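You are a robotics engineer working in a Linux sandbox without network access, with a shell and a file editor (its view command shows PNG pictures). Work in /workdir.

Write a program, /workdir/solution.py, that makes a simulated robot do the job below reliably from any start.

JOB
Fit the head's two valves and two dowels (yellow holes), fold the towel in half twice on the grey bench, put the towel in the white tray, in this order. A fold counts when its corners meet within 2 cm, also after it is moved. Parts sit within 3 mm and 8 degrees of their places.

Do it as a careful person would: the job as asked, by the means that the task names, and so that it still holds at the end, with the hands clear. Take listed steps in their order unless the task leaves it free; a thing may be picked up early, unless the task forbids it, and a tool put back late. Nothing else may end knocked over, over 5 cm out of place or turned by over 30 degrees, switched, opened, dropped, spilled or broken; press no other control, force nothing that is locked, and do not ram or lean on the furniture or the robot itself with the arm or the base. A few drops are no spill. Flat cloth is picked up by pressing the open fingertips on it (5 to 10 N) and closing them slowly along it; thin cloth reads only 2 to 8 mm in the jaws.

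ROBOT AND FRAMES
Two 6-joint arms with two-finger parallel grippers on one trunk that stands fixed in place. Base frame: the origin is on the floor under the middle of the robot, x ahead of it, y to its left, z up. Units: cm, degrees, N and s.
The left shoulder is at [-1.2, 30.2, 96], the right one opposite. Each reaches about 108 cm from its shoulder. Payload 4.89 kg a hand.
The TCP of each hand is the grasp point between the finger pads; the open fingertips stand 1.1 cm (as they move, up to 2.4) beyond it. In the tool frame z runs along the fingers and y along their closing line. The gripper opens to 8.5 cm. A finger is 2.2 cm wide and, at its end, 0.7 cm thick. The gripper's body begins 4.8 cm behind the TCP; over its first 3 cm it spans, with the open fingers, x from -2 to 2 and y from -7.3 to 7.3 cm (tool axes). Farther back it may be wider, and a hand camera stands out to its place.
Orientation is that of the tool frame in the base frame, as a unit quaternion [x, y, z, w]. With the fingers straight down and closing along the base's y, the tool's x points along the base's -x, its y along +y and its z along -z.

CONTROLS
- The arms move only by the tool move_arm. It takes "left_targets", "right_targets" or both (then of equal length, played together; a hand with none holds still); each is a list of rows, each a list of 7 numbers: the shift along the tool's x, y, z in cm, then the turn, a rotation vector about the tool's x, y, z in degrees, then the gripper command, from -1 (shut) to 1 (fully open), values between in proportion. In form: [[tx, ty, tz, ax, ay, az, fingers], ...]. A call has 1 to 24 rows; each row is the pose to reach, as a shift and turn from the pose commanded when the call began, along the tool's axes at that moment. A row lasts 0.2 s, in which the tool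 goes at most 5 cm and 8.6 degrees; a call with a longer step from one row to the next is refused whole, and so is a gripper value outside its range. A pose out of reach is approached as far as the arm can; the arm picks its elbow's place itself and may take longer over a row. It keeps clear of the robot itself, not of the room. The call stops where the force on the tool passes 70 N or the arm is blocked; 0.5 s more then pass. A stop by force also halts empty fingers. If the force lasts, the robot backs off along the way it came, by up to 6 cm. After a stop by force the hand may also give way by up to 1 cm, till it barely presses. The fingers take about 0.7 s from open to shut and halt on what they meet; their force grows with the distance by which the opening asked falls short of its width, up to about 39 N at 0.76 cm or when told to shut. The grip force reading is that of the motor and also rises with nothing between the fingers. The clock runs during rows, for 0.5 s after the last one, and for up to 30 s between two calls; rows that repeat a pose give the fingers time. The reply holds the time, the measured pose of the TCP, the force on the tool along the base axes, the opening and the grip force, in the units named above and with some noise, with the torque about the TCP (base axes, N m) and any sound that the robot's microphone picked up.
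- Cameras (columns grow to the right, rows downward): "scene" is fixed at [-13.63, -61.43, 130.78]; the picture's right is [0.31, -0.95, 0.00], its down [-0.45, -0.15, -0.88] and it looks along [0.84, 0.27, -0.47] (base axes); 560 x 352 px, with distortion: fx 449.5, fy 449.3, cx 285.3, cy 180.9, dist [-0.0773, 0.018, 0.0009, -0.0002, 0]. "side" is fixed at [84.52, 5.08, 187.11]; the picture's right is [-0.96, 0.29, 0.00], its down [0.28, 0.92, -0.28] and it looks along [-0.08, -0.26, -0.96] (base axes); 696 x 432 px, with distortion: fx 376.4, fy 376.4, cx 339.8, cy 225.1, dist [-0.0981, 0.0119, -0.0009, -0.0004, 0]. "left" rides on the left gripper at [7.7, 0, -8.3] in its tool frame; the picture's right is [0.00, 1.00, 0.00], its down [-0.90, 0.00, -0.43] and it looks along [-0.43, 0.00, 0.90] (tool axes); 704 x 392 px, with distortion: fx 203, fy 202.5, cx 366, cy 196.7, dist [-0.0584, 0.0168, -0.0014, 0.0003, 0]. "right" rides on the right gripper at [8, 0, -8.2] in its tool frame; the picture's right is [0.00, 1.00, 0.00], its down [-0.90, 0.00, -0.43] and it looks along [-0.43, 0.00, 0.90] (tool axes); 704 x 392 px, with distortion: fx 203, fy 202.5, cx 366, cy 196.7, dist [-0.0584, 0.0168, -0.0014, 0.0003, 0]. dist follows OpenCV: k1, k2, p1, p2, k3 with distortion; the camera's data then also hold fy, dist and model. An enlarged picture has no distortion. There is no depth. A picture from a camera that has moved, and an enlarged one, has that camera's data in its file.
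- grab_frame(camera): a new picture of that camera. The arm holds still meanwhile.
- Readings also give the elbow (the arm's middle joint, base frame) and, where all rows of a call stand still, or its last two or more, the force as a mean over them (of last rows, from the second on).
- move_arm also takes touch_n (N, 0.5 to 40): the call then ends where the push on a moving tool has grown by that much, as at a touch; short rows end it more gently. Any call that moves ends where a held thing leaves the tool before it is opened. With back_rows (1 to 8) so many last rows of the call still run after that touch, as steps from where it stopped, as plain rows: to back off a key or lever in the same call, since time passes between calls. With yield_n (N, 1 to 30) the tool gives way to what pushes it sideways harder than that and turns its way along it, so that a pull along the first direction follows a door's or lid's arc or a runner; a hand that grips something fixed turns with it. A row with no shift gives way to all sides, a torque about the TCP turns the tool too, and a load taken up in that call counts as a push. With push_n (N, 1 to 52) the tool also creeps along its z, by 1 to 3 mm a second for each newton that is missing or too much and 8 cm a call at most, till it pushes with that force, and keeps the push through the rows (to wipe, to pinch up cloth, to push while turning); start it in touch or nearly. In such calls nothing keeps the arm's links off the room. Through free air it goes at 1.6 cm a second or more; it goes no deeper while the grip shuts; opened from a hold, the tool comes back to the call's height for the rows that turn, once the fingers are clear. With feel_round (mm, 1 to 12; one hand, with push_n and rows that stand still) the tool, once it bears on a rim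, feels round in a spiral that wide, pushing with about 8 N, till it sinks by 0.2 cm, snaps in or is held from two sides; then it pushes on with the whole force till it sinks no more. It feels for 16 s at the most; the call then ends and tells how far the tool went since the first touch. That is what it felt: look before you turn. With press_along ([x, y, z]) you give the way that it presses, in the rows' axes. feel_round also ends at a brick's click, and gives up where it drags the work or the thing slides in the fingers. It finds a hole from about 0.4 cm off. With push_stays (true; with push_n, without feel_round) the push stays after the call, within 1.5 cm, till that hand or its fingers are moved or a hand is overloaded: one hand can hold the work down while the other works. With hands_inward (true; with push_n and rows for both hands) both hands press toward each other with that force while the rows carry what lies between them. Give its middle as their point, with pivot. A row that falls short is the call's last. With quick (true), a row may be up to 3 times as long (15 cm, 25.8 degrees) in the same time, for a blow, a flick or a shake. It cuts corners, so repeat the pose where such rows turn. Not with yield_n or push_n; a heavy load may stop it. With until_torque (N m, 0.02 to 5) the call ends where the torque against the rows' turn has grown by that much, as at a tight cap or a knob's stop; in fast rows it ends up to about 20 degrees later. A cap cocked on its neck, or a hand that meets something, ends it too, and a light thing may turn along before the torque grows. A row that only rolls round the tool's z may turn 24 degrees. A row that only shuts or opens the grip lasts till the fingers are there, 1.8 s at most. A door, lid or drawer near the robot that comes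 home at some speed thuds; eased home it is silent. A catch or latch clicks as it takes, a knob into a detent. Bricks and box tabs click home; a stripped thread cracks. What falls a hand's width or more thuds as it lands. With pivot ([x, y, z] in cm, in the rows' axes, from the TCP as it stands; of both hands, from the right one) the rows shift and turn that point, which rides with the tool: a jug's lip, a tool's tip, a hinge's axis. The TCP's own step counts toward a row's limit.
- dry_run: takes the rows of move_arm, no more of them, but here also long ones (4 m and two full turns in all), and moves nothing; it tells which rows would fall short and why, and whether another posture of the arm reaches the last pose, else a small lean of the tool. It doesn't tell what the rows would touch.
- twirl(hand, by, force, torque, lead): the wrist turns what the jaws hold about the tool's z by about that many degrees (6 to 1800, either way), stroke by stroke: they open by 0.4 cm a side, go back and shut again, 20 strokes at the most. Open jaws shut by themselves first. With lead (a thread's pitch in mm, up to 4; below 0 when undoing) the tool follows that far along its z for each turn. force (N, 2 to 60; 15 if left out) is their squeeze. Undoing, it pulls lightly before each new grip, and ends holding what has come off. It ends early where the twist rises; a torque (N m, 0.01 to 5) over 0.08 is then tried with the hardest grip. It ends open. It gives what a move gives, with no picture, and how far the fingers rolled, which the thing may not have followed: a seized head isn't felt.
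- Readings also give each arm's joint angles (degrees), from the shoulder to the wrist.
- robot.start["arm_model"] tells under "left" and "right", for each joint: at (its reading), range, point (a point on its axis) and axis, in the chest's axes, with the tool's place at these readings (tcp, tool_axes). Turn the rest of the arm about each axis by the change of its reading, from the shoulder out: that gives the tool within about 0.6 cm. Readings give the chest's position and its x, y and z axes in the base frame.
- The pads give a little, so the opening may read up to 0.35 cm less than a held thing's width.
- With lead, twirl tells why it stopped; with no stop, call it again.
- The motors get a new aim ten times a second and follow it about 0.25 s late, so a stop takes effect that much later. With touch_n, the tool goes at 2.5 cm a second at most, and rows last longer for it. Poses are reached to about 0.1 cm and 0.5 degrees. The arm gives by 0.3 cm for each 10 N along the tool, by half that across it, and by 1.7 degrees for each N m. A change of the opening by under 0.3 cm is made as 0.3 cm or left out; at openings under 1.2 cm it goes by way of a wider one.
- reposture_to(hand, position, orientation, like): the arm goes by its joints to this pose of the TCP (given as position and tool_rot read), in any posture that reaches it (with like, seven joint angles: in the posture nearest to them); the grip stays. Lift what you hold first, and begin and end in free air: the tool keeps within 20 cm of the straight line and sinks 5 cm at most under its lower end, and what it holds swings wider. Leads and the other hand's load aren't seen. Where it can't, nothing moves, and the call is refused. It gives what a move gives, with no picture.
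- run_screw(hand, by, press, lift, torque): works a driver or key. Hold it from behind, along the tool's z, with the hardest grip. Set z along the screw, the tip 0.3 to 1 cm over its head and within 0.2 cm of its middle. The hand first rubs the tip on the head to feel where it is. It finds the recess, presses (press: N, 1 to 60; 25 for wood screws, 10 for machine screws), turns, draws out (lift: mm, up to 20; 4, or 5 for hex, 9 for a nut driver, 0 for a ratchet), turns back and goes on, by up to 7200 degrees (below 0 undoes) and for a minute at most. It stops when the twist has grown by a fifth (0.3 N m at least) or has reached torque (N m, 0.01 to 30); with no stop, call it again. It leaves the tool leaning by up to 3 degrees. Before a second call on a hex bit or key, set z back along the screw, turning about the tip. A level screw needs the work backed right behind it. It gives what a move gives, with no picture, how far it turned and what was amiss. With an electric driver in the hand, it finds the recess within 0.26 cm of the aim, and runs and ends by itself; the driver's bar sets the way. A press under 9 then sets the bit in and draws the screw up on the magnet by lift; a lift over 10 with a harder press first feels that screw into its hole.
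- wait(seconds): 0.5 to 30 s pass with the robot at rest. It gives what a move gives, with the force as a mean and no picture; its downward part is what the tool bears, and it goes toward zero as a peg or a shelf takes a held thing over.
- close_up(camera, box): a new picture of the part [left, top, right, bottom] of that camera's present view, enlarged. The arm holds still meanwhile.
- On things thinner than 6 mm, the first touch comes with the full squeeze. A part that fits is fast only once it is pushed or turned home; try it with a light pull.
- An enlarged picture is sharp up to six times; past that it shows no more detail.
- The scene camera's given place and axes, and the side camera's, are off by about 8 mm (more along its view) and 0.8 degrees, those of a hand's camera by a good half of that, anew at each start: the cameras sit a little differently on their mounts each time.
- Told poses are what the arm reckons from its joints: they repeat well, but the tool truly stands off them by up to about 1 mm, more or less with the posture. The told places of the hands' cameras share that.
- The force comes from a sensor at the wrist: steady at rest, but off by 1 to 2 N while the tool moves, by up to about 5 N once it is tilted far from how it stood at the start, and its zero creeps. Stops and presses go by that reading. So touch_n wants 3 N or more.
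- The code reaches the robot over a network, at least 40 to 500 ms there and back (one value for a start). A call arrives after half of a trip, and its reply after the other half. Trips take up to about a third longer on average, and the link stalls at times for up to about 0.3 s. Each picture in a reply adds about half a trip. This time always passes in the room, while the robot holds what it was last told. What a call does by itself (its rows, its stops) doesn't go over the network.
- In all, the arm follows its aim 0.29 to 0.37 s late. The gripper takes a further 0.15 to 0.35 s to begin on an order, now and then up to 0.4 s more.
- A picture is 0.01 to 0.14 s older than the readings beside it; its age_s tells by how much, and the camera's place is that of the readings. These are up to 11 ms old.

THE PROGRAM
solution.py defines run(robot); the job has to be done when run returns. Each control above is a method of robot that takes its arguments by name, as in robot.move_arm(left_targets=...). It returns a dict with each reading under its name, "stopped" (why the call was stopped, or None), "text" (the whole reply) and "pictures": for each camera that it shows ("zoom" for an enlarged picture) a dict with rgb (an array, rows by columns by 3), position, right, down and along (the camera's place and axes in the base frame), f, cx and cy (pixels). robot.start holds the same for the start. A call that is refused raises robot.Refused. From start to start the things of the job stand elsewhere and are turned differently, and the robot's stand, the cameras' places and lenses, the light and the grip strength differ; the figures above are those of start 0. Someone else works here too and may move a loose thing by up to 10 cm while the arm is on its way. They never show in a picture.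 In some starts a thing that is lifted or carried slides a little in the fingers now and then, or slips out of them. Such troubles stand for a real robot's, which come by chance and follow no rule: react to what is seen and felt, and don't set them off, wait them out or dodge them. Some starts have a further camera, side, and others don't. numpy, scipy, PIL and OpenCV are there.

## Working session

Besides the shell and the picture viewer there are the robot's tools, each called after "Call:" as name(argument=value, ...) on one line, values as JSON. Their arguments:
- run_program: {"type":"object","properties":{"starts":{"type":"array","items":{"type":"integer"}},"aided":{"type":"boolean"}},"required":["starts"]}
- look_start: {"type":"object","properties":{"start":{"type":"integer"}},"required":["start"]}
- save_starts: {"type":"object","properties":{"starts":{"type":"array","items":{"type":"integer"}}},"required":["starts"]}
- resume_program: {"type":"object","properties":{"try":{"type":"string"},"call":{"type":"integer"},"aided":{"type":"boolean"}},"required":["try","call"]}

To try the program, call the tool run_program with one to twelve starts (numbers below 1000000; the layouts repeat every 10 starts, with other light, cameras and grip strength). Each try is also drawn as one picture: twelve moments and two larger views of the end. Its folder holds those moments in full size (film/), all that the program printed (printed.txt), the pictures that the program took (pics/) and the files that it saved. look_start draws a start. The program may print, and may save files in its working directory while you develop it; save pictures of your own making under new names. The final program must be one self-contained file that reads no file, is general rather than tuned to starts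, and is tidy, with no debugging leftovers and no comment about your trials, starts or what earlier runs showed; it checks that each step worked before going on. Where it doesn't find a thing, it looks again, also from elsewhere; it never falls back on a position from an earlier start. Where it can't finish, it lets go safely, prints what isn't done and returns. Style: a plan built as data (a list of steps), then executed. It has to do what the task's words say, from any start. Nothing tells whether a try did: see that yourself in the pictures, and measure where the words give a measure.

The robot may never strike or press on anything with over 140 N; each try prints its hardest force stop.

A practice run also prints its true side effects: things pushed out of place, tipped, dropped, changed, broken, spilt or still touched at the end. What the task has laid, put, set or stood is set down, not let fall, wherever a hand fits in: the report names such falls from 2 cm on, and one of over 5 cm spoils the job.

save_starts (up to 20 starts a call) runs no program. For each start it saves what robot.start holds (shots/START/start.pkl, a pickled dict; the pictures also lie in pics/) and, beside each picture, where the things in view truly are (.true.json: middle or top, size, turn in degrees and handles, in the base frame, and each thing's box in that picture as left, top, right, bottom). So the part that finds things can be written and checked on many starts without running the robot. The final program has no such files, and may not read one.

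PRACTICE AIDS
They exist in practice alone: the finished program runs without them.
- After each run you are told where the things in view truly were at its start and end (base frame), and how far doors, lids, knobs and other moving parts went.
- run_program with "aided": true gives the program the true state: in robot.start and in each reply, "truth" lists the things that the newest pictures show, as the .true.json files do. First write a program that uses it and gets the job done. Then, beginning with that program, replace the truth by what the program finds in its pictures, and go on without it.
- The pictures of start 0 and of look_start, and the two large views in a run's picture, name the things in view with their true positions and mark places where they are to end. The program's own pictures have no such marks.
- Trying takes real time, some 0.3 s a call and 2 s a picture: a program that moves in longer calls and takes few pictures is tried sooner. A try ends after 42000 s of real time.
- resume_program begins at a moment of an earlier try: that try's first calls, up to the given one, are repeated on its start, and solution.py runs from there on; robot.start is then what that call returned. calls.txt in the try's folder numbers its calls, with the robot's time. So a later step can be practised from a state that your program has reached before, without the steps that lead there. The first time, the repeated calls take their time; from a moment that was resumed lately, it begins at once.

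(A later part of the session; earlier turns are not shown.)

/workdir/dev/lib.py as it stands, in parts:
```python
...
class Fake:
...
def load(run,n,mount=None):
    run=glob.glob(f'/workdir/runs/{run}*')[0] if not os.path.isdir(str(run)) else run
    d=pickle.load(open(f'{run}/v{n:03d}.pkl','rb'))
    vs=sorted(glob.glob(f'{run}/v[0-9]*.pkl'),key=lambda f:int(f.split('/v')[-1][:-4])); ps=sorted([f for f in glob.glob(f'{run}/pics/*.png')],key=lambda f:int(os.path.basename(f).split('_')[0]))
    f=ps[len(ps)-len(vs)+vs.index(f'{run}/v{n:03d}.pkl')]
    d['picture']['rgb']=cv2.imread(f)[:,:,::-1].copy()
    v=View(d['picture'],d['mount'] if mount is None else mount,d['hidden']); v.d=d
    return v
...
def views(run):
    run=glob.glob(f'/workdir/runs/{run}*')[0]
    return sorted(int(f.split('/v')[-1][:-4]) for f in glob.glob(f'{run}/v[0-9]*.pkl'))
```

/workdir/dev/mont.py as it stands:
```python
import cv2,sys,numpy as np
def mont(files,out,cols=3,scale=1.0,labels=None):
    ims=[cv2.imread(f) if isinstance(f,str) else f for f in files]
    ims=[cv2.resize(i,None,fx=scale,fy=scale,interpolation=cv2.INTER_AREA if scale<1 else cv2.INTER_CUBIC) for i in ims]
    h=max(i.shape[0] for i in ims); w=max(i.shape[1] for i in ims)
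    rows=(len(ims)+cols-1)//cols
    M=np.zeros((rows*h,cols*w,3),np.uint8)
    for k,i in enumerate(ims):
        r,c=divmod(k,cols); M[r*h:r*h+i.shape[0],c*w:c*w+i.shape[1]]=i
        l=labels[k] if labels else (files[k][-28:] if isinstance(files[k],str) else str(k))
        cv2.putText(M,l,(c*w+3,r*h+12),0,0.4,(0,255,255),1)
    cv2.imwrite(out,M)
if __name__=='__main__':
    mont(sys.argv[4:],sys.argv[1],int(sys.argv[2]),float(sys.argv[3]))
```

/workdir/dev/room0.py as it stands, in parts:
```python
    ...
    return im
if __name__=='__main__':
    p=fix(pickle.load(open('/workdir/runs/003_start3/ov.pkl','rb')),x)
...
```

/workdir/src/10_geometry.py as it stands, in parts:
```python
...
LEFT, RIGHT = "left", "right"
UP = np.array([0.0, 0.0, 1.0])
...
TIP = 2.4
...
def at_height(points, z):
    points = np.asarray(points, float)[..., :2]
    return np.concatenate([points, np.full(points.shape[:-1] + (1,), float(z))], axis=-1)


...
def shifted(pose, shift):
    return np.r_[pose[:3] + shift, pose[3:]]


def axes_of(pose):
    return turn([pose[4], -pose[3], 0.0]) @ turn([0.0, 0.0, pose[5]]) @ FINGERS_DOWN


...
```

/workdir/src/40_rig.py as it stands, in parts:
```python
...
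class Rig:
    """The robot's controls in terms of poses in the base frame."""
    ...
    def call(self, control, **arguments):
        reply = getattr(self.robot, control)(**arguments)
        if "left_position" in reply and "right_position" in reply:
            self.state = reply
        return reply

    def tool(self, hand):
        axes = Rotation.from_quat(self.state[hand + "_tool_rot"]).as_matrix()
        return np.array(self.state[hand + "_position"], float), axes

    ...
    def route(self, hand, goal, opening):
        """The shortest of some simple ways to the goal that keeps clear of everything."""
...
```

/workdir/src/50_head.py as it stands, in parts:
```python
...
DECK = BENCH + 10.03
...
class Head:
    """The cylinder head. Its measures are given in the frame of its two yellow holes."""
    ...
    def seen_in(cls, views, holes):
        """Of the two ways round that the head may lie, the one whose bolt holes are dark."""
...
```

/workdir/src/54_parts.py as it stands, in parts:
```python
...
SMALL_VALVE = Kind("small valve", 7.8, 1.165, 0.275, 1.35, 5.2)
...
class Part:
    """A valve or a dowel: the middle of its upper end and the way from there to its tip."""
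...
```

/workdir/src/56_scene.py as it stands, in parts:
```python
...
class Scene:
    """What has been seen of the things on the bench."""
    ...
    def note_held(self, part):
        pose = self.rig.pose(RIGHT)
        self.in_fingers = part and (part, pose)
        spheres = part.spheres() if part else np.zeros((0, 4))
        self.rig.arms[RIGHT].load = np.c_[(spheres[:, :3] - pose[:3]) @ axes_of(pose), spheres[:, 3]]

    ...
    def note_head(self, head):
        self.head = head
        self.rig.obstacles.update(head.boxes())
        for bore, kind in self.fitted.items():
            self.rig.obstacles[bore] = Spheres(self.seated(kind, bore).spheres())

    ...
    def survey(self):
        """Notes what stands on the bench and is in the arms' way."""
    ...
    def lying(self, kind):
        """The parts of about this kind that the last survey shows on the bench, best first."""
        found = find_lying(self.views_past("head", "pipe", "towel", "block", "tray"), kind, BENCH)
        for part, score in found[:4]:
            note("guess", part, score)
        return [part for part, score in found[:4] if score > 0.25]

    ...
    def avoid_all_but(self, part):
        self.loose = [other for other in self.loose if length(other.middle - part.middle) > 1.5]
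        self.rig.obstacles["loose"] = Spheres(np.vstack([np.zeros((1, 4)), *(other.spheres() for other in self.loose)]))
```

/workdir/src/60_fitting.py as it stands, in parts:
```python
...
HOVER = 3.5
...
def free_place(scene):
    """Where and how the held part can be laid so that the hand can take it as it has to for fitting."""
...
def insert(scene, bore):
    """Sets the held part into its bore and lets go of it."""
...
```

```bash
cd /workdir && cut -c1-220 runs/052_start26/log.txt | head -75; cat dev/common.py
```

```text
1 2s STEP set the first valve into its guide
15 21s calibrated 12 [68.71, -39.29, 71.98, -47.76, 0.15, -0.25, 0.1, 0.24, -0.39, 0.09] [0.07, 0.32]
28 37s guess small valve < small [-0.05, -0.08, 0.02] tilt 83 83 > 0.6
28 37s guess small valve < big l [-0.01, -0.03, -0.08] tilt 82 83 > 0.59
28 37s guess small valve < big l [20.58, -7.78, -0.08] tilt 82 83 > 0.28
28 37s guess small valve < big l [28.18, -8.19, -0.08] tilt 82 83 > 0.28
32 49s close small valve < small [-0.1, -0.07, 0.02] tilt 83 83 > 0.6
32 49s hold 10.9 [88, -4, 2.34, 1]
35 60s last small valve < small [-0.07, -0.06, 0.02] tilt 83 83 > 0.68
36 63s down [0.01, -0.07, 0.04, -0.14, -0.05, -360.19] [0.7, 0.4, -0.4]
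39 67s in hand small valve < small [-0.01, 0.02, -0.03] tilt 83 83 > 0.49 0.49 [0.05, 0.03, -0.04, 0.06] [0.0, 0.61, 0.0]
   [40] stopped in row 5 (right hand): the held thing left the tool; the commanded pose is now the measured one {}
40 70s SETBACK Setback('the right hand did not arrive (stopped in row 5 (right hand): the held thing left the tool; the commanded pose is now the measured one)') 
   [41] None {'heard': 'thud, thud'}
41 71s STEP set the first valve into its guide
55 94s guess small valve < big l [-0.07, -0.06, -0.08] tilt 82 83 > 0.56
55 94s guess small valve < dowel [-11.09, -2.0, -4.43] tilt 0 75 > 0.25
55 94s guess small valve < big l [28.25, -8.74, -0.08] tilt 82 83 > 0.21
55 94s guess small valve < big l [-12.29, 6.7, -0.08] tilt 82 83 > 0.18
59 104s close big valve < big l [-0.04, 0.0, 0.02] tilt 82 82 > 0.64
59 104s hold 11.46 [124, 12, 2.62, 1]
61 109s last big valve < big l [-0.04, 0.0, 0.02] tilt 82 82 > 0.44
62 112s down [-0.03, -0.04, -0.01, -0.33, 0.01, -0.04] [-1.1, -1.1, -0.6]
65 117s in hand big valve < big l [-0.07, -0.03, 0.04] tilt 82 82 > 0.36 0.35 [-0.0, -0.0, 0.01, 0.02] [0.0, 0.44, 0.0]
68 124s in hand big valve < big l [0.01, 0.06, 0.04] tilt 82 82 > 0.38 0.4 [-0.14, -0.03, 0.01, 0.2] [0.0, 0.5, 0.0]
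69 128s laid big valve < big l [-0.01, 0.14, 0.02] tilt 82 82 > [0.05, -0.07, 0.01, 0.3, -0.01, -0.27]
75 137s close big valve < big l [-0.01, 0.02, 0.02] tilt 82 82 > 0.66
75 137s hold 0.72 [55, 0, 2.9, 1]
77 141s last big valve < big l [-0.01, 0.01, 0.02] tilt 82 82 > 0.44
78 144s down [0.03, 0.0, 0.05, -0.26, -0.16, 0.02] [-1.2, 0.0, -1.4]
81 148s in hand big valve < big l [-0.02, 0.0, -0.03] tilt 82 82 > 0.57 0.56 [-0.04, -0.03, -0.03, -0.02] [0.0, 0.63, 0.37]
84 153s in hand big valve < big l [-0.05, 0.08, 0.06] tilt 0 0 > 0.59 0.58 [-0.0, 0.01, 0.04, -0.03] [0.0, 0.64, 0.43]
88 162s touch [0.0, 0.02, -1.33, 0.13, -0.02, 0.16] [1.4, -1.0, -0.5]
91 169s STEP press the first valve home
94 171s seat big valve < big l [-0.01, 0.02, -0.02] tilt 0 0 > [-0.07, 0.71, 0.02]
98 184s pressed -0.01 [0.7, 1.4, 7.7]
99 187s pressed 0.0 [1.6, 1.2, 3.0]
103 190s seat big valve < big l [-0.04, 0.01, -0.02] tilt 0 0 > [0.07, 0.74, 0.22]
103 190s STEP set the second valve into its guide
116 208s guess small valve < dowel [15.93, -2.28, -3.88] tilt 0 83 > 0.34
116 208s guess small valve < dowel [36.86, -5.59, -3.88] tilt 0 83 > 0.31
116 208s guess small valve < dowel [32.64, -2.36, -3.88] tilt 0 83 > 0.27
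116 208s guess small valve < dowel [1.99, 10.11, -3.88] tilt 0 83 > 0.2
120 221s close small valve < dowel [15.41, -1.68, -3.88] tilt 0 83 > 0.2
124 226s close small valve < dowel [37.15, -5.9, -3.88] tilt 0 83 > 0.28
128 231s close small valve < dowel [32.55, -2.28, -3.88] tilt 0 83 > 0.2
132 240s close small valve < dowel [35.25, 1.98, -3.48] tilt 0 83 > 0.3
137 250s close small valve < big l [33.81, -0.58, -3.68] tilt 0 83 > 0.27
142 266s close small valve < big l [1.36, -3.03, 5.95] tilt 0 83 > 0.25
146 271s close small valve < big l [-7.53, -4.87, 5.95] tilt 0 83 > 0.27
146 271s SETBACK Setback('no part is where one seemed to be') 
147 275s STEP set the second valve into its guide
160 293s guess small valve < dowel [32.49, -2.47, -3.88] tilt 0 83 > 0.26
160 293s guess small valve < dowel [36.02, -5.72, -3.88] tilt 0 83 > 0.21
160 293s guess small valve < big l [38.0, 47.26, -4.08] tilt 0 83 > 0.2
160 293s guess small valve < dowel [23.27, -5.69, -3.88] tilt 0 83 > 0.16
164 305s close small valve < dowel [32.32, -2.08, -3.88] tilt 0 83 > 0.25
168 315s close small valve < dowel [35.41, 2.13, -3.48] tilt 0 83 > 0.2
172 320s close small valve < big l [30.72, 2.38, -3.68] tilt 0 83 > 0.26
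176 331s close small valve < big l [5.12, -4.23, 5.95] tilt 0 83 > 0.17
180 336s close small valve < big l [-6.13, -4.21, 5.95] tilt 0 83 > 0.22
180 336s SETBACK Setback('no part is where one seemed to be') 
181 340s STEP set the second valve into its guide
194 357s guess small valve < dowel [15.9, -2.21, -3.88] tilt 0 83 > 0.4
194 357s guess small valve < dowel [2.3, 10.62, -3.88] tilt 0 83 > 0.22
194 357s guess small valve < dowel [32.46, -2.58, -3.88] tilt 0 83 > 0.19
194 357s guess small valve < big l [37.81, 41.23, -4.08] tilt 0 83 > 0.19
198 369s close small valve < dowel [15.52, -1.98, -3.88] tilt 0 83 > 0.27
202 380s close small valve < big l [30.54, 2.55, -3.68] tilt 0 83 > 0.24
206 386s close small valve < dowel [35.73, 2.01, -3.48] tilt 0 83 > 0.18
210 396s close small valve < big l [1.94, -2.94, 5.95] tilt 0 83 > 0.31
214 401s close small valve < big l [-6.68, -3.85, 5.95] tilt 0 83 > 0.33
214 401s SETBACK Setback('no part is where one seemed to be') 
215 405s STEP set the second valve into its guide
228 423s guess small valve < dowel [36.94, -5.57, -3.88] tilt 0 83 > 0.32
def setup(robot):
    if 'arm_model' not in robot.start: robot.start['arm_model']=ARM_MODEL
    for h in (LEFT,RIGHT):
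        if h not in robot.start['pictures']:
            robot.start['pictures'][h]=robot.grab_frame(camera=h)['pictures'][h]
    rig=Rig(robot); rig.truth=robot.start.get('truth')
    rig.obstacles=dict(bench=Box.spanning((57.4,-74.5,0),(109.6,16.8,73)),wall=Box.spanning((-50,-100,0),(130,-75,250)),back=Box.spanning((110,-100,0),(130,100,250)),shelf=Box.spanning((69.7,20,0),(115,120,200)))
    if rig.truth:
        for t in tru(rig,'scraped cylinder head'): rig.obstacles['head']=Box(t['centre'],t['size'],t['yaw'])
    return rig
def towel(rig):
    t=tru(rig,'towel')[0]; P('towel',t['own_corners'],t['lies_open'],t['top_z']); return np.array(t['own_corners'])
def st(rig,h,tag=''):
    s=rig.state; P(tag,rig.ncall,s['time_s'],rig.pose(h),'F',s[h+'_contact_force'],'o',s[h+'_opening'],s[h+'_grasp_force'])

CAL={0: ([[64.062, -35.73, 83.03], [72.681, -38.622, 83.03]], [-0.143, 0.962, -0.144, -0.114, -0.356, -0.351]), 1: ([[74.197, -46.166, 83.03], [65.973, -42.316, 83.03]], [-0.022, 0.096, 0.791, -0.256, -0.267, -0.042]), 2: ([[70.937, -39.364, 83.03], [66.62, -47.353, 83.03]], [-0.303, 0.71, 0.055, -0.205, -0.049, -0.112]), 3: ([[68.963, -42.487, 83.03], [74.094, -34.994, 83.03]], [0.09, -0.14, 0.493, 0.308, -0.506, -0.135]), 4: ([[73.585, -36.205, 83.03], [65.752, -31.612, 83.03]], [0.16, 0.105, 0.301, 0.064, -0.177, 0.379]), 5: ([[70.53, -51.306, 83.03], [77.957, -46.083, 83.03]], [0.345, 0.2, -0.629, 0.633, 0.497, 0.209]), 6: ([[72.07, -47.807, 83.03], [68.8, -39.336, 83.03]], [0.378, 0.096, 0.672, -0.199, -0.027, 0.675]), 7: ([[74.956, -37.355, 83.03], [65.883, -37.639, 83.03]], [-0.321, -0.287, 0.39, 0.106, -0.907, -0.317]), 8: ([[66.763, -39.344, 83.03], [74.051, -44.759, 83.03]], [-0.245, 0.313, -0.518, -0.243, -0.011, -0.103]), 9: ([[73.898, -42.679, 83.03], [64.926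, -44.059, 83.03]], [0.099, 0.178, -0.251, 0.074, -0.067, 0.145])}
def resumed(robot,n=3):
    rig=setup(robot); rig.obstacles={}
    for h in (LEFT,RIGHT):
        if rig.opening(h)<1.5: rig.asked[h]=0.0
    scene=Scene(rig); rig.mounts[RIGHT]=np.array(CAL[n][1]); scene.note_head(Head(np.array(CAL[n][0])))
    return rig,scene
def tw(rig,tag=''):
    t=tru(rig,'towel')[0]; C=np.array(t['own_corners']); L('  TOWEL',tag,C,t['lies_open'],t['top_z']); return C
def peek(rig,tag,at,r=14,cams=('scene',)):
    for c in cams:
        if c in (LEFT,RIGHT): rig.look(c); continue
        if c not in PEEK: PEEK[c]=rig.look(c)
        p=PEEK[c].project(np.array(at,float)); k=r*PEEK[c].focal[0]/length(at-PEEK[c].place)
        rig.view(c,rig.call('close_up',camera=c,box=[max(0,int(v)) for v in (*(p-[k*1.4,k]),*(p+[k*1.4,k]))])['pictures']['zoom'])
    return tw(rig,tag)
PEEK={}
def HOOK(tag):
    rig=RIGS[-1]
    if tag in ('before','look','down'): rig.look(LEFT); rig.look(RIGHT); C=tw(rig,tag)
    else: rig.look('scene'); C=tw(rig,tag)
    return dict(zip((RIGHT,LEFT),sorted(C[np.argsort(C[:,2])[:2]],key=lambda c:c[1])))
def corners(rig,o):
    tw(rig); cs=o.corners(); note('corners',None,[(c.tip[:2].round(1).tolist(),round(c.inward),float(c.reach)) for c in cs]); return cs

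def trace(e):
    import traceback
    return '' if isinstance(e,Setback) else ''.join(traceback.format_tb(e.__traceback__)[-3:])
def tw(rig,tag=''):
    t=tru(rig,'towel')
    if not t: return
    t=t[0]; C=np.array(t['own_corners']); d=np.linalg.norm(C[:,None]-C,axis=2).max()
    L('  TOWEL',tag,C,t['lies_open'],t['top_z'],*(['SPREAD',d] if d<9 else [])); return C
def HOOK(tag):
    rig=RIGS[-1]
    if rig.truth: rig.look('scene'); tw(rig,tag)
def few(plan,*tries): return [s._replace(tries=t) for s,t in zip(plan,tries)]
TRAYS={0: (96.5, -58.4, -89.0), 1: (96.6, -51.7, -88.0), 2: (95.7, -53.8, -90.0), 3: (95.7, -53.8, -90.0), 4: (96.7, -55.9, -91.0), 5: (95.9, -47.5, -90.0), 6: (94.6, -52.8, -91.0), 7: (97.1, -55.2, -90.0), 8: (96.8, -51.6, -92.0), 9: (96.1, -48.6, -89.0)}
```

```bash
cd /workdir && cut -c1-200 runs/052_start33/log.txt | head -50; ls runs/052_start33/pics | head -80
```

```text
1 2s STEP set the first valve into its guide
15 21s calibrated 12 [68.87, -42.56, 74.02, -35.08, 0.15, 0.43, 0.08, 0.25, 0.29, 0.1] [0.06, 0.18]
28 37s guess small valve < small [-0.01, 0.23, 0.02] tilt 83 83 > 0.56
28 37s guess small valve < big l [-0.36, 0.22, -0.08] tilt 82 83 > 0.41
28 37s guess small valve < big l [32.01, 3.72, -0.08] tilt 82 83 > 0.28
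28 37s guess small valve < big l [0.8, -2.28, -0.08] tilt 82 83 > 0.23
32 49s close small valve < small [0.02, 0.0, 0.02] tilt 83 83 > 0.64
32 49s hold 12.11 [76, 0, -0.4, 1]
35 61s last small valve < small [-0.02, -0.01, 0.02] tilt 83 83 > 0.72
36 64s down [0.01, 0.02, -0.03, 0.05, -0.25, 0.18] [-0.4, 0.5, 0.9]
39 68s in hand small valve < small [-0.02, -0.04, -0.03] tilt 83 83 > 0.44 0.41 [0.04, -0.04, -0.1, 0.09] [0.56, 0.56, 0.0]
42 76s in hand small valve < small [0.0, 0.08, -0.02] tilt 83 84 > 0.54 0.53 [0.02, -0.03, -0.03, 0.06] [0.51, 0.67, 0.0]
43 80s laid small valve < small [-0.02, 0.08, 0.02] tilt 83 83 > [0.02, -0.05, 0.0, 0.29, -0.27, 0.26]
49 89s close small valve < small [0.0, -0.06, 0.02] tilt 83 83 > 0.72
49 89s hold 0.42 [55, 0, 2.75, 1]
51 91s last small valve < small [-0.03, -0.04, 0.02] tilt 83 83 > 0.67
52 94s down [-0.02, -0.03, -0.01, 0.02, 0.25, 0.13] [1.3, -0.8, 1.8]
55 98s in hand small valve < small [-0.03, -0.03, 0.05] tilt 83 83 > 0.6 0.59 [-0.02, -0.01, -0.07, 0.01] [0.0, 0.62, 0.56]
58 103s in hand small valve < small [0.02, 0.02, 0.15] tilt 0 0 > 0.59 0.52 [-0.03, -0.02, 0.1, 0.12] [0.0, 0.62, 0.56]
62 110s touch [-0.05, -0.02, 0.05, -0.07, -0.33, 0.49] [-3.6, 0.6, 0.4]
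63 113s felt [-0.02, 0.01, 0.05, -0.15, -0.15, -0.2] [-3.8, -0.1, 6.2]
   [64] stopped in row 8 (right hand): it sank and bears again, or is held from two sides; the commanded pose is now t {'the right tool went since the first touch': [-0.1, -0.05, -1.92]}
64 117s felt [-0.07, -0.01, -1.94, 1.37, 0.84, 0.41] [-3.2, -0.1, 0.7]
67 123s STEP press the first valve home
70 125s seat small valve < small [-0.03, -0.11, -0.07] tilt 0 0 > [-0.08, 0.51, 0.12]
74 138s pressed 0.02 [-1.1, 0.5, 7.9]
75 141s pressed 0.01 [-0.4, 0.2, 3.7]
79 144s seat small valve < small [0.06, 0.02, 0.03] tilt 0 0 > [0.14, 0.63, 0.09]
79 144s STEP set the second valve into its guide
92 163s guess big valve < big l [-0.4, 0.4, 0.02] tilt 82 82 > 0.36
92 163s guess big valve < big l [31.5, 3.74, 0.02] tilt 82 82 > 0.28
92 163s guess big valve < big l [19.43, -2.04, 0.02] tilt 82 82 > 0.17
92 163s guess big valve < big l [4.59, -2.36, 0.02] tilt 82 82 > 0.17
96 174s close big valve < big l [-0.02, -0.13, 0.02] tilt 82 82 > 0.69
96 174s hold 11.48 [82, -40, 2.46, 1]
98 178s last big valve < big l [-0.02, -0.12, 0.02] tilt 82 82 > 0.52
99 181s down [-0.01, -0.07, 0.05, -0.32, 0.16, 0.04] [0.1, 1.8, 2.1]
102 186s in hand big valve < big l [-0.01, -0.04, -0.05] tilt 81 82 > 0.49 0.46 [-0.01, -0.04, -0.1, 0.07] [0.0, 0.62, 0.0]
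104 189s in hand big valve < big l [-0.06, -0.02, 0.02] tilt 82 82 > 0.53 0.5 [-0.02, -0.02, -0.08, 0.08] [0.0, 0.67, 0.0]
105 193s laid big valve < big l [-0.13, 0.12, 0.02] tilt 81 82 > [0.06, -0.1, 0.01, 0.04, -0.12, 0.14]
111 202s close big valve < big l [-0.01, -0.08, 0.02] tilt 82 82 > 0.66
111 202s hold 0.47 [55, 0, 2.9, 1]
113 206s last big valve < big l [0.01, -0.1, 0.02] tilt 82 82 > 0.62
114 209s down [-0.03, -0.04, 0.0, -0.0, -0.34, -0.07] [1.2, 1.5, 2.6]
117 213s in hand big valve < big l [0.06, -0.06, -0.0] tilt 82 82 > 0.59 0.58 [-0.01, -0.01, -0.05, -0.02] [0.0, 0.6, 0.56]
125 228s SETBACK Setback('the head has moved') 
126 230s STEP set the second valve into its guide
128 232s in hand big valve < big l [0.04, 0.02, 0.04] tilt 82 82 > 0.58 0.55 [0.06, -0.06, 0.08, -0.02] [0.0, 0.6, 0.54]
129 236s laid big valve < big l [-0.02, 0.17, 0.02] tilt 82 82 > [0.1, -0.07, 0.04, -0.02, -0.12, -0.01]
135 245s close big valve < big l [-0.02, -0.03, 0.02] tilt 82 82 > 0.68
000_left.json
000_left.png
000_right.json
000_right.png
000_scene.json
000_scene.png
000_side.json
000_side.png
003_zoom.json
003_zoom.png
006_zoom.json
006_zoom.png
008_zoom.json
008_zoom.png
010_zoom.json
010_zoom.png
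013_zoom.json
013_zoom.png
015_zoom.json
015_zoom.png
018_zoom.json
018_zoom.png
020_zoom.json
020_zoom.png
023_zoom.json
023_zoom.png
025_zoom.json
025_zoom.png
028_zoom.json
028_zoom.png
030_zoom.json
030_zoom.png
032_zoom.json
032_zoom.png
033_zoom.json
033_zoom.png
036_zoom.json
036_zoom.png
038_zoom.json
038_zoom.png
042_zoom.json
042_zoom.png
047_zoom.json
047_zoom.png
051_zoom.json
051_zoom.png
058_zoom.json
058_zoom.png
060_zoom.json
060_zoom.png
062_zoom.json
062_zoom.png
067_zoom.json
067_zoom.png
070_zoom.json
070_zoom.png
071_zoom.json
071_zoom.png
085_zoom.json
085_zoom.png
086_zoom.json
086_zoom.png
096_zoom.json
096_zoom.png
097_zoom.json
097_zoom.png
099_zoom.json
099_zoom.png
102_zoom.json
102_zoom.png
104_zoom.json
104_zoom.png
106_zoom.json
106_zoom.png
109_zoom.json
109_zoom.png
111_zoom.json
111_zoom.png
112_zoom.json
112_zoom.png
```

```bash
cd /workdir && cat dev/show.py dev/lib.py; sed -n 30,44p runs/052_start26/calls.txt | cut -c1-700; ls runs/052_start26/*.pkl | head -30; ls runs/052_start33/*.pkl | sed -n 45,70p
```

```text
import sys; sys.path.insert(0,'/workdir/dev')
from lib import *
# show.py cols scale run:n,n,n run:n ...   (n=all for all)
ims=[];labs=[]
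if os.path.exists('/tmp/m.png'): os.remove('/tmp/m.png')
for a in sys.argv[3:]:
    run,ns=a.split(':')
    vs=views(run)
    for n in (vs if ns=='all' else [vs[int(k)] if int(k)<0 else int(k) for k in ns.split(',')]):
        im=bgr(load(run,n))
        if os.environ.get('G'): im=(255*(im/255.)**float(os.environ['G'])).astype(np.uint8)
        ims.append(im); labs.append(f'{run}:{n}')
mont(ims,'/tmp/m.png',int(sys.argv[1]),float(sys.argv[2]),labs)
import glob,pickle,sys,os
for f in sorted(glob.glob('/workdir/src/*.py')): exec(compile(open(f).read(),f,'exec'))
def note(*a): print(*a)
from mont import mont
np.set_printoptions(precision=2,suppress=True,linewidth=160)
class Fake:
    def __init__(s,n): s.start=pickle.load(open(f'/workdir/shots/{n}/start.pkl','rb'))
def load(run,n,mount=None):
    run=glob.glob(f'/workdir/runs/{run}*')[0] if not os.path.isdir(str(run)) else run
    d=pickle.load(open(f'{run}/v{n:03d}.pkl','rb'))
    vs=sorted(glob.glob(f'{run}/v[0-9]*.pkl'),key=lambda f:int(f.split('/v')[-1][:-4])); ps=sorted([f for f in glob.glob(f'{run}/pics/*.png')],key=lambda f:int(os.path.basename(f).split('_')[0]))
    f=ps[len(ps)-len(vs)+vs.index(f'{run}/v{n:03d}.pkl')]
    d['picture']['rgb']=cv2.imread(f)[:,:,::-1].copy()
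    v=View(d['picture'],d['mount'] if mount is None else mount,d['hidden']); v.d=d
    return v
def bgr(v): return np.ascontiguousarray(v.rgb[:,:,::-1])
def views(run):
    run=glob.glob(f'/workdir/runs/{run}*')[0]
    return sorted(int(f.split('/v')[-1][:-4]) for f in glob.glob(f'{run}/v[0-9]*.pkl'))
30 45.5 s close_up
31 49.2 s move_arm
32 49.3 s close_up
33 55.0 s move_arm
34 59.9 s move_arm
35 60.0 s close_up
36 63.2 s move_arm
37 64.8 s move_arm
38 67.4 s move_arm
39 67.5 s close_up
40 69.9 s move_arm
41 71.3 s move_arm
42 74.7 s move_arm
43 77.8 s move_arm
44 77.9 s close_up
runs/052_start26/v003.pkl
runs/052_start26/v005.pkl
runs/052_start26/v007.pkl
runs/052_start26/v009.pkl
runs/052_start26/v011.pkl
runs/052_start26/v013.pkl
runs/052_start26/v015.pkl
runs/052_start26/v017.pkl
runs/052_start26/v019.pkl
runs/052_start26/v021.pkl
runs/052_start26/v023.pkl
runs/052_start26/v025.pkl
runs/052_start26/v027.pkl
runs/052_start26/v028.pkl
runs/052_start26/v030.pkl
runs/052_start26/v032.pkl
runs/052_start26/v035.pkl
runs/052_start26/v039.pkl
runs/052_start26/v044.pkl
runs/052_start26/v046.pkl
runs/052_start26/v048.pkl
runs/052_start26/v050.pkl
runs/052_start26/v052.pkl
runs/052_start26/v054.pkl
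runs/052_start26/v055.pkl
runs/052_start26/v057.pkl
runs/052_start26/v059.pkl
runs/052_start26/v061.pkl
runs/052_start26/v065.pkl
runs/052_start26/v068.pkl
runs/052_start33/v117.pkl
runs/052_start33/v120.pkl
runs/052_start33/v123.pkl
runs/052_start33/v125.pkl
runs/052_start33/v128.pkl
runs/052_start33/v133.pkl
runs/052_start33/v135.pkl
runs/052_start33/v137.pkl
runs/052_start33/v141.pkl
runs/052_start33/v144.pkl
runs/052_start33/v147.pkl
runs/052_start33/v149.pkl
runs/052_start33/v152.pkl
runs/052_start33/v157.pkl
runs/052_start33/v159.pkl
runs/052_start33/v161.pkl
runs/052_start33/v165.pkl
runs/052_start33/v168.pkl
runs/052_start33/v171.pkl
runs/052_start33/v173.pkl
runs/052_start33/v176.pkl
runs/052_start33/v181.pkl
runs/052_start33/v183.pkl
runs/052_start33/v185.pkl
runs/052_start33/v189.pkl
runs/052_start33/v192.pkl
```

```bash
cd /workdir && G=0.7 python3 dev/show.py 3 0.6 052_start26:17,30,39 052_start33:120,123,125 && python3 -c "
import sys; sys.path.insert(0,'dev')
from lib import *
for n in (35,39,44):
    v=load('052_start26',n); print(n,v.d['poses'],v.d['openings'],[(t['name'],t['centre']) for t in v.d['truth'] if 'lapped' in t['name']])
v=load('052_start33',120); print(v.d['poses'])
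"
```

```text
35 {'left': array([41.97, 19.99, 99.96,  0.  ,  0.  ,  0.  ]), 'right': array([  64.24,  -59.96,   77.08,    4.83,    3.62, -184.02])} {'left': 8.52, 'right': 1.28} [('big lapped valve', [76.3, -59.1, 73.8]), ('small lapped valve', [62.7, -59.8, 73.7])]
39 {'left': array([41.97, 19.99, 99.96,  0.  ,  0.  ,  0.  ]), 'right': array([  64.16,  -59.97,   77.08,    4.7 ,    3.64, -183.44])} {'left': 8.52, 'right': 0.52} [('big lapped valve', [76.3, -59.1, 73.8]), ('small lapped valve', [62.6, -59.9, 77.2])]
44 {'left': array([41.97, 19.99, 99.96,  0.  ,  0.  ,  0.  ]), 'right': array([ 58.06, -52.02, 104.  ,  15.06,  -0.02,  -0.12])} {'left': 8.52, 'right': 0.0} [('big lapped valve', [76.3, -59.1, 73.8]), ('small lapped valve', [-10.7, -38.4, 0.7])]
{'left': array([41.97, 20.01, 99.95,  0.11,  0.  ,  0.  ]), 'right': array([  69.09,  -39.87,   91.36,   50.89,   20.87, -157.63])}
```

View /tmp/m.png

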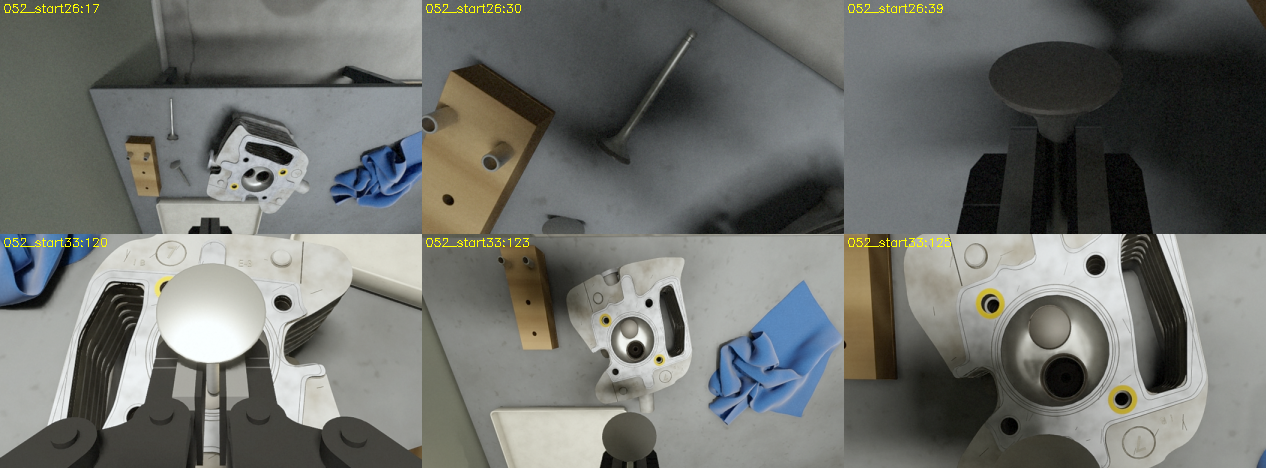

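```bash
cd /workdir && for d in runs/0*; do if [ -f $d/log.txt ]; then n=$(grep -c "in hand" $d/log.txt); l=$(grep -c "left the tool" $d/log.txt); s=$(grep -c "SLID" $d/log.txt); if [ $n -gt 0 ]; then echo "$(basename $d) inhand=$n left=$l slid=$s"; fi; fi; done; grep -l "left the tool" runs/*/printed.txt runs/*/log.txt; ls runs/052_start26 | grep -v pkl; ls runs/052_start26/film; cat runs/052_start26/printed.txt | tail -12 | cut -c1-250
```

```text
024_start5 inhand=8 left=0 slid=0
025_start20 inhand=11 left=1 slid=0
025_start21 inhand=2 left=0 slid=1
025_start22 inhand=5 left=1 slid=1
025_start24 inhand=9 left=1 slid=0
025_start26 inhand=1 left=0 slid=0
025_start27 inhand=12 left=1 slid=0
025_start28 inhand=2 left=1 slid=0
025_start29 inhand=2 left=0 slid=0
027_start31 inhand=10 left=0 slid=0
027_start32 inhand=12 left=2 slid=0
027_start33 inhand=4 left=0 slid=0
027_start36 inhand=10 left=0 slid=0
027_start38 inhand=5 left=2 slid=0
027_start39 inhand=10 left=0 slid=0
052_start24 inhand=8 left=1 slid=0
052_start26 inhand=5 left=2 slid=0
052_start33 inhand=18 left=0 slid=0
052_start38 inhand=10 left=1 slid=0
runs/052_start26/printed.txt
runs/025_start20/log.txt
runs/025_start22/log.txt
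runs/025_start24/log.txt
runs/025_start27/log.txt
runs/025_start28/log.txt
runs/027_start32/log.txt
runs/027_start38/log.txt
runs/043_start0/log.txt
runs/052_start24/log.txt
runs/052_start26/log.txt
runs/052_start38/log.txt
calls.txt
film
film.png
log.txt
pics
printed.txt
solution.py
00_0s.png
01_23s.png
02_55s.png
03_88s.png
04_117s.png
05_148s.png
06_189s.png
07_242s.png
08_312s.png
09_405s.png
10_508s.png
11_622s.png
set the second valve into its guide: no part is where one seemed to be
set the second valve into its guide: no part is where one seemed to be
set the second valve into its guide: no part is where one seemed to be
set the second valve into its guide: no part is where one seemed to be
set the second valve into its guide: no part is where one seemed to be
set the second valve into its guide: no part is where one seemed to be
not done: set the second valve into its guide
not done: press the second valve home
not done: set the first dowel into its hole
not done: press the first dowel home
not done: set the second dowel into its hole
not done: press the second dowel home
```

```bash
cd /workdir && for f in $(grep -l "left the tool" runs/02*/log.txt runs/052*/log.txt); do echo "== $f"; grep -B2 -A3 "left the tool" $f | cut -c1-150 | head -14; done
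```

```text
== runs/025_start20/log.txt
   [115] stopped in row 10 (right hand): it sank and bears again, or is held from two sides; the commanded pose is now  {'the right tool went since th
115 255s felt [0.07, -0.28, -2.05, 0.86, 0.19, 0.35] [3.1, 0.1, 2.2]
   [117] stopped in row 4 (right hand): the held thing left the tool; the commanded pose is now the measured one {}
121 261s seat big valve < big l [0.03, 0.04, 0.06] tilt 0 0 > [0.02, 0.73, 0.04] [245.1599578857422, 140.59869384765625, 17.976909637451172]
124 272s press touch -0.13 [-0.5, -0.3, 1.0]
125 275s pressed -0.15 [-1.9, -0.4, 7.0]
== runs/025_start22/log.txt
   [69] stopped in row 10 (right hand): it sank and bears again, or is held from two sides; the commanded pose is now  {'the right tool went since the
69 168s felt [-0.1, 0.04, -1.77, 0.69, -0.19, 0.11] [-0.1, -1.8, 0.9]
   [71] stopped in row 5 (right hand): the held thing left the tool; the commanded pose is now the measured one {}
75 174s seat small valve < small [0.0, -0.16, 0.01] tilt 0 0 > [-0.07, 0.67, 0.4] [11.56320858001709, 180.4019775390625, 12.310068130493164]
78 184s press touch -0.06 [-0.1, 0.0, 1.0]
79 187s pressed -0.08 [-1.4, 0.0, 7.1]
== runs/025_start24/log.txt
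   [43] stopped in row 10 (right hand): it sank and bears again, or is held from two sides; the commanded pose is now  {'the right tool went since the
43 80s felt [0.05, -0.24, -1.95, 1.3, 0.64, 0.07] [0.6, 0.4, 2.8]
   [45] stopped in row 7 (right hand): the held thing left the tool; the commanded pose is now the measured one {}
49 87s seat small valve < small [-0.01, -0.02, 0.06] tilt 0 0 > [0.15, 0.56, 0.31] [7.406651496887207, 109.8468017578125, 8.874568939208984]
52 98s press touch -0.11 [0.3, -0.4, 0.1]
53 101s pressed -0.13 [-1.3, -0.3, 6.4]
== runs/025_start27/log.txt
   [60] None {'the right tool went since the first touch': [0.03, -0.09, -0.22]}
60 142s felt [0.07, -0.08, -2.0, 1.24, 1.33, 1.6] [3.3, 5.0, 8.0]
   [62] stopped in row 9 (right hand): the held thing left the tool; the commanded pose is now the measured one {}
70 160s seat small valve < small [0.04, 0.03, 0.01] tilt 0 0 > [0.04, 0.67, 0.24] [7.486800193786621, 137.969970703125, 1.973753571510315]
73 170s press touch -0.04 [0.6, -0.9, 1.4]
74 173s pressed -0.07 [-0.3, -0.9, 5.2]
== runs/025_start28/log.txt
103 206s hold 1.41 Hold(slant=55, swing=26, depth=2.75, side=1)
105 208s last small valve < small [0.09, 0.11, -0.11] tilt 77 76 > 0.53 [-0.03, 0.08, 0.0]
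   [107] stopped in row 2 (right hand): the held thing left the tool; the commanded pose is now the measured one {}
108 215s SETBACK the fingers missed the small valve
110 218s STEP fit_valve
127 252s close small valve < small [0.07, 0.09, -0.15] tilt 76 75 > 0.55
== runs/027_start32/log.txt
   [63] stopped in row 8 (right hand): it sank and bears again, or is held from two sides; the commanded pose is now t {'the right tool went since the
63 125s felt [-0.02, 0.04, -1.7, -0.97, -0.32, 0.55] [-2.4, -2.2, 1.8]
   [65] stopped in row 7 (right hand): the held thing left the tool; the commanded pose is now the measured one {}
69 132s seat small valve < small [0.04, 0.03, 0.03] tilt 0 0 > [-0.06, 0.66, 0.42] [8.551725387573242, 151.309814453125, 7.061639785766602]
72 142s press touch -0.08 [0.2, -1.1, 1.4]
73 145s pressed -0.09 [-1.6, -1.0, 7.6]
--
98 189s last big valve < big l [0.05, -0.07, 0.02] tilt 82 82 > 0.35 [-0.45, -0.54, 0.0]
99 192s down [0.06, -0.0, -0.02, 0.09, 0.32, 0.15] [-0.1, -1.4, 0.2]
   [101] stopped in row 7 (right hand): the held thing left the tool; the commanded pose is now the measured one {}
101 196s SETBACK the big valve is not in the fingers
102 197s STEP fit_valve
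115 215s guess big valve < big l [-0.04, -0.13, 0.02] tilt 82 82 > 0.51
== runs/027_start38/log.txt
101 205s down [-0.01, -0.02, 0.03, 0.01, -0.0, -0.24] [-0.4, -0.4, -0.8]
104 209s in hand big valve < big l [0.01, -0.09, -0.07] tilt 82 82 > 0.61 0.59 [-0.03, 0.06, -0.08, 0.01] [0.0, 0.62, 0.6]
   [105] stopped in row 11 (right hand): the held thing left the tool; the commanded pose is now the measured one {}
105 212s SETBACK the right hand did not arrive (stopped in row 11 (right hand): the held thing left the tool; the commanded pose is now the measured o
106 214s STEP fit_valve
119 235s guess big valve < dowel [15.78, -2.13, -3.78] tilt 0 82 > 0.36
119 235s guess big valve < small [2.83, 56.76, -3.88] tilt 0 82 > 0.36
== runs/052_start24/log.txt
   [123] stopped in row 8 (right hand): it sank and bears again, or is held from two sides; the commanded pose is now t {'the right tool went since th
123 240s felt [0.04, -0.18, -1.77, 1.28, 0.3, -0.42] [-2.2, -2.1, -0.6]
   [125] stopped in row 6 (right hand): the held thing left the tool; the commanded pose is now the measured one {}
127 247s STEP press the second valve home
130 249s seat big valve < big l [0.01, 0.1, -0.02] tilt 0 0 > [-0.01, 0.73, 0.27]
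134 262s pressed -0.07 [-1.8, -0.7, 6.4]
== runs/052_start26/log.txt
36 63s down [0.01, -0.07, 0.04, -0.14, -0.05, -360.19] [0.7, 0.4, -0.4]
39 67s in hand small valve < small [-0.01, 0.02, -0.03] tilt 83 83 > 0.49 0.49 [0.05, 0.03, -0.04, 0.06] [0.0, 0.61, 0.0]
   [40] stopped in row 5 (right hand): the held thing left the tool; the commanded pose is now the measured one {}
40 70s SETBACK Setback('the right hand did not arrive (stopped in row 5 (right hand): the held thing left the tool; the commanded pose is now the meas
   [41] None {'heard': 'thud, thud'}
41 71s STEP set the first valve into its guide
55 94s guess small valve < big l [-0.07, -0.06, -0.08] tilt 82 83 > 0.56
== runs/052_start38/log.txt
   [114] stopped in row 8 (right hand): it sank and bears again, or is held from two sides; the commanded pose is now t {'the right tool went since th
114 236s felt [0.02, -0.08, -1.93, 0.83, 1.35, -0.23] [-0.3, -1.9, 0.9]
   [116] stopped in row 8 (right hand): the held thing left the tool; the commanded pose is now the measured one {}
118 243s STEP press the second valve home
121 246s seat big valve < big l [-0.05, -0.04, -0.02] tilt 0 0 > [0.07, 0.72, 0.15]
125 259s pressed 0.04 [-1.7, 0.6, 7.4]
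```

```bash
cd /workdir && cat > /tmp/r1.py <<'E'
import sys; sys.path.insert(0,'/workdir/dev')
from lib import *
def note(*a): pass
def fake_scene(run,n,views_n):
    v=load(run,n)
    rig=Rig(Fake(0)); rig.state=dict(rig.state)
    def setpose(h,p,o):
        ax=axes_of(p); rig.state[h+'_position']=p[:3]-TIP*ax[:,2]; rig.state[h+'_tool_rot']=Rotation.from_matrix(ax).as_quat(); rig.state[h+'_opening']=o
    for h in (LEFT,RIGHT): setpose(h,v.d['poses'][h],v.d['openings'][h])
    rig.setpose=setpose
    sc=Scene(rig); rig.mounts[RIGHT]=v.d['mount']
    line=[l for l in open(glob.glob(f'/workdir/runs/{run}*')[0]+'/log.txt') if 'calibrated' in l][0]
    x=eval(line[line.index('['):line.index(']')+1]); holes=at_height(np.reshape(x[:4],(2,2)),DECK)
    sc.views=[load(run,k) for k in views_n]
    sc.note_head(Head.seen_in([load(run,k,v.d['mount']) for k in (5,7,9)],holes))
    sc.look_round=lambda: sc.views
    sc.survey()
    return rig,sc,v
if __name__=='__main__':
    rig,sc,v=fake_scene('052_start26',39,(17,19,21,23,25,27))
    ly=sc.lying(SMALL_VALVE); sc.loose+=ly[:2]; sc.avoid_all_but(ly[0])
    p=ly[0]; sc.note_held(Part(p.kind,p.top+3.5*UP,p.axis))
    goal,pose=free_place(sc); print(goal.middle,goal.axis,pose)
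    print(rig.pose(RIGHT)); print(np.array(rig.route(RIGHT,shifted(pose,HOVER*UP),0.52)))
    for k,o in rig.obstacles.items():
        if isinstance(o,Box): print(k,o.middle,o.half,o.yaw)
E
python3 /tmp/r1.py; grep -n "" runs/027_start38/log.txt | sed -n 28,50p | cut -c1-160; python3 - <<'E'
import sys; sys.path.insert(0,'/workdir/dev')
from lib import *
for n in views('027_start38'):
    if 100<n<122:
        v=load('027_start38',n); print(n,v.d['poses']['right'],[(t['name'],t['centre']) for t in v.d['truth'] if 'big lapped' in t['name']])
E
```

```text
guess <lib.Part object at 0x7f6cd0509e80> 0.597055685960235
guess <lib.Part object at 0x7f6cd0508b40> 0.5876518091948829
guess <lib.Part object at 0x7f6cd0509fd0> 0.28073970097380613
guess <lib.Part object at 0x7f6cd0509ef0> 0.28011174437087955
[ 96.29 -23.52  73.72] [ 0.56  0.82 -0.11] [ 95.45 -24.78  73.58   0.81  -5.89  56.56]
[  64.16  -59.97   77.08    4.7     3.64 -183.44]
[[  63.62  -55.47   89.08    4.7     3.64 -183.44]
 [  87.09  -29.08   89.08    0.81   -5.89   56.56]
 [  95.45  -24.78   77.08    0.81   -5.89   56.56]]
bench [ 83.45 -28.85  36.5 ] [26.15 45.65 36.5 ] 0.0
side wall [ 40.  -87.5 125. ] [ 90.   12.5 125. ] 0.0
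back wall [120.   0. 125.] [ 10. 100. 125.] 0.0
shelf [ 92.35  70.   100.  ] [ 22.65  50.   100.  ] 0.0
head [ 69.88 -43.97  78.03] [8.9  8.75 5.  ] -14.08999712078679
pipe [ 73.95 -33.99  77.03] [1.7 2.2 4. ] -14.08999712078679
block [ 73.34 -67.2   74.8 ] [7.  2.5 1.8] 176.42456840613983
tray [ 94.49 -52.78  74.4 ] [14.   10.75  1.4 ] 89.89426441967528
towel [ 77.23 -10.92  75.  ] [ 9.72 11.67  2.  ] 28.610462188720703
28:80 160s STEP fit_valve
29:93 178s guess big valve < big l [-0.06, -0.13, 0.02] tilt 82 82 > 0.58
30:93 178s guess big valve < small [39.77, 54.76, -3.88] tilt 0 82 > 0.45
31:93 178s guess big valve < dowel [15.82, -1.91, -3.78] tilt 0 82 > 0.42
32:93 178s guess big valve < small [3.29, 56.8, -3.88] tilt 0 82 > 0.35
33:97 191s close big valve < big l [0.02, -0.04, 0.02] tilt 82 82 > 0.64
34:97 191s hold 1.59 Hold(slant=55, swing=16, depth=2.9, side=1)
35:100 201s last big valve < big l [0.02, -0.09, 0.02] tilt 82 82 > 0.38 [-0.05, -0.07, 0.0]
36:101 205s down [-0.01, -0.02, 0.03, 0.01, -0.0, -0.24] [-0.4, -0.4, -0.8]
37:104 209s in hand big valve < big l [0.01, -0.09, -0.07] tilt 82 82 > 0.61 0.59 [-0.03, 0.06, -0.08, 0.01] [0.0, 0.62, 0.6]
38:   [105] stopped in row 11 (right hand): the held thing left the tool; the commanded pose is now the measured one {}
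39:105 212s SETBACK the right hand did not arrive (stopped in row 11 (right hand): the held thing left the tool; the commanded pose is now the measured one)
40:106 214s STEP fit_valve
41:119 235s guess big valve < dowel [15.78, -2.13, -3.78] tilt 0 82 > 0.36
42:119 235s guess big valve < small [2.83, 56.76, -3.88] tilt 0 82 > 0.36
43:119 235s guess big valve < small [39.04, 56.23, -3.88] tilt 0 82 > 0.34
44:119 235s guess big valve < dowel [32.96, -2.81, -3.78] tilt 0 82 > 0.33
45:123 248s close big valve < dowel [15.7, -1.68, -3.78] tilt 0 82 > 0.3
46:127 256s close big valve < small [3.42, 55.96, -3.88] tilt 0 82 > 0.14
47:131 263s close big valve < small [39.38, 55.81, -3.88] tilt 0 82 > 0.2
48:136 274s close big valve < dowel [34.02, -2.74, -3.78] tilt 0 82 > 0.38
49:136 274s hold inf None
50:136 274s SETBACK the hand has no room at the big valve
104 [  64.54  -71.04   77.34  -17.35  -25.3  -157.03] [('big lapped valve', [63.7, -71.4, 77.3])]
108 [ 58.   -51.99 103.96  15.06  -0.26  -0.23] [('big lapped valve', [66.5, -73.2, 73.8])]
110 [ 66.08 -63.91  99.93  -0.1  -17.74  90.41] [('big lapped valve', [66.5, -73.2, 73.8])]
112 [ 87.98 -64.12 100.19  12.16 -18.    90.08] [('big lapped valve', [66.5, -73.2, 73.8])]
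114 [ 88.01 -37.92 103.91  12.05   0.08  -0.35] [('big lapped valve', [66.5, -73.2, 73.8])]
116 [ 73.98 -22.01 105.95   9.87   4.83   0.12] [('big lapped valve', [66.5, -73.2, 73.8])]
118 [ 74.03 -52.07 103.95   0.02  -9.87   0.23] [('big lapped valve', [66.5, -73.2, 73.8])]
119 [ 74.03 -52.07 103.95   0.02  -9.87   0.23] [('big lapped valve', [66.5, -73.2, 73.8])]
121 [ 84.66 -61.02  86.67   5.27  -5.28  89.92] [('big lapped valve', [66.5, -73.2, 73.8])]
```

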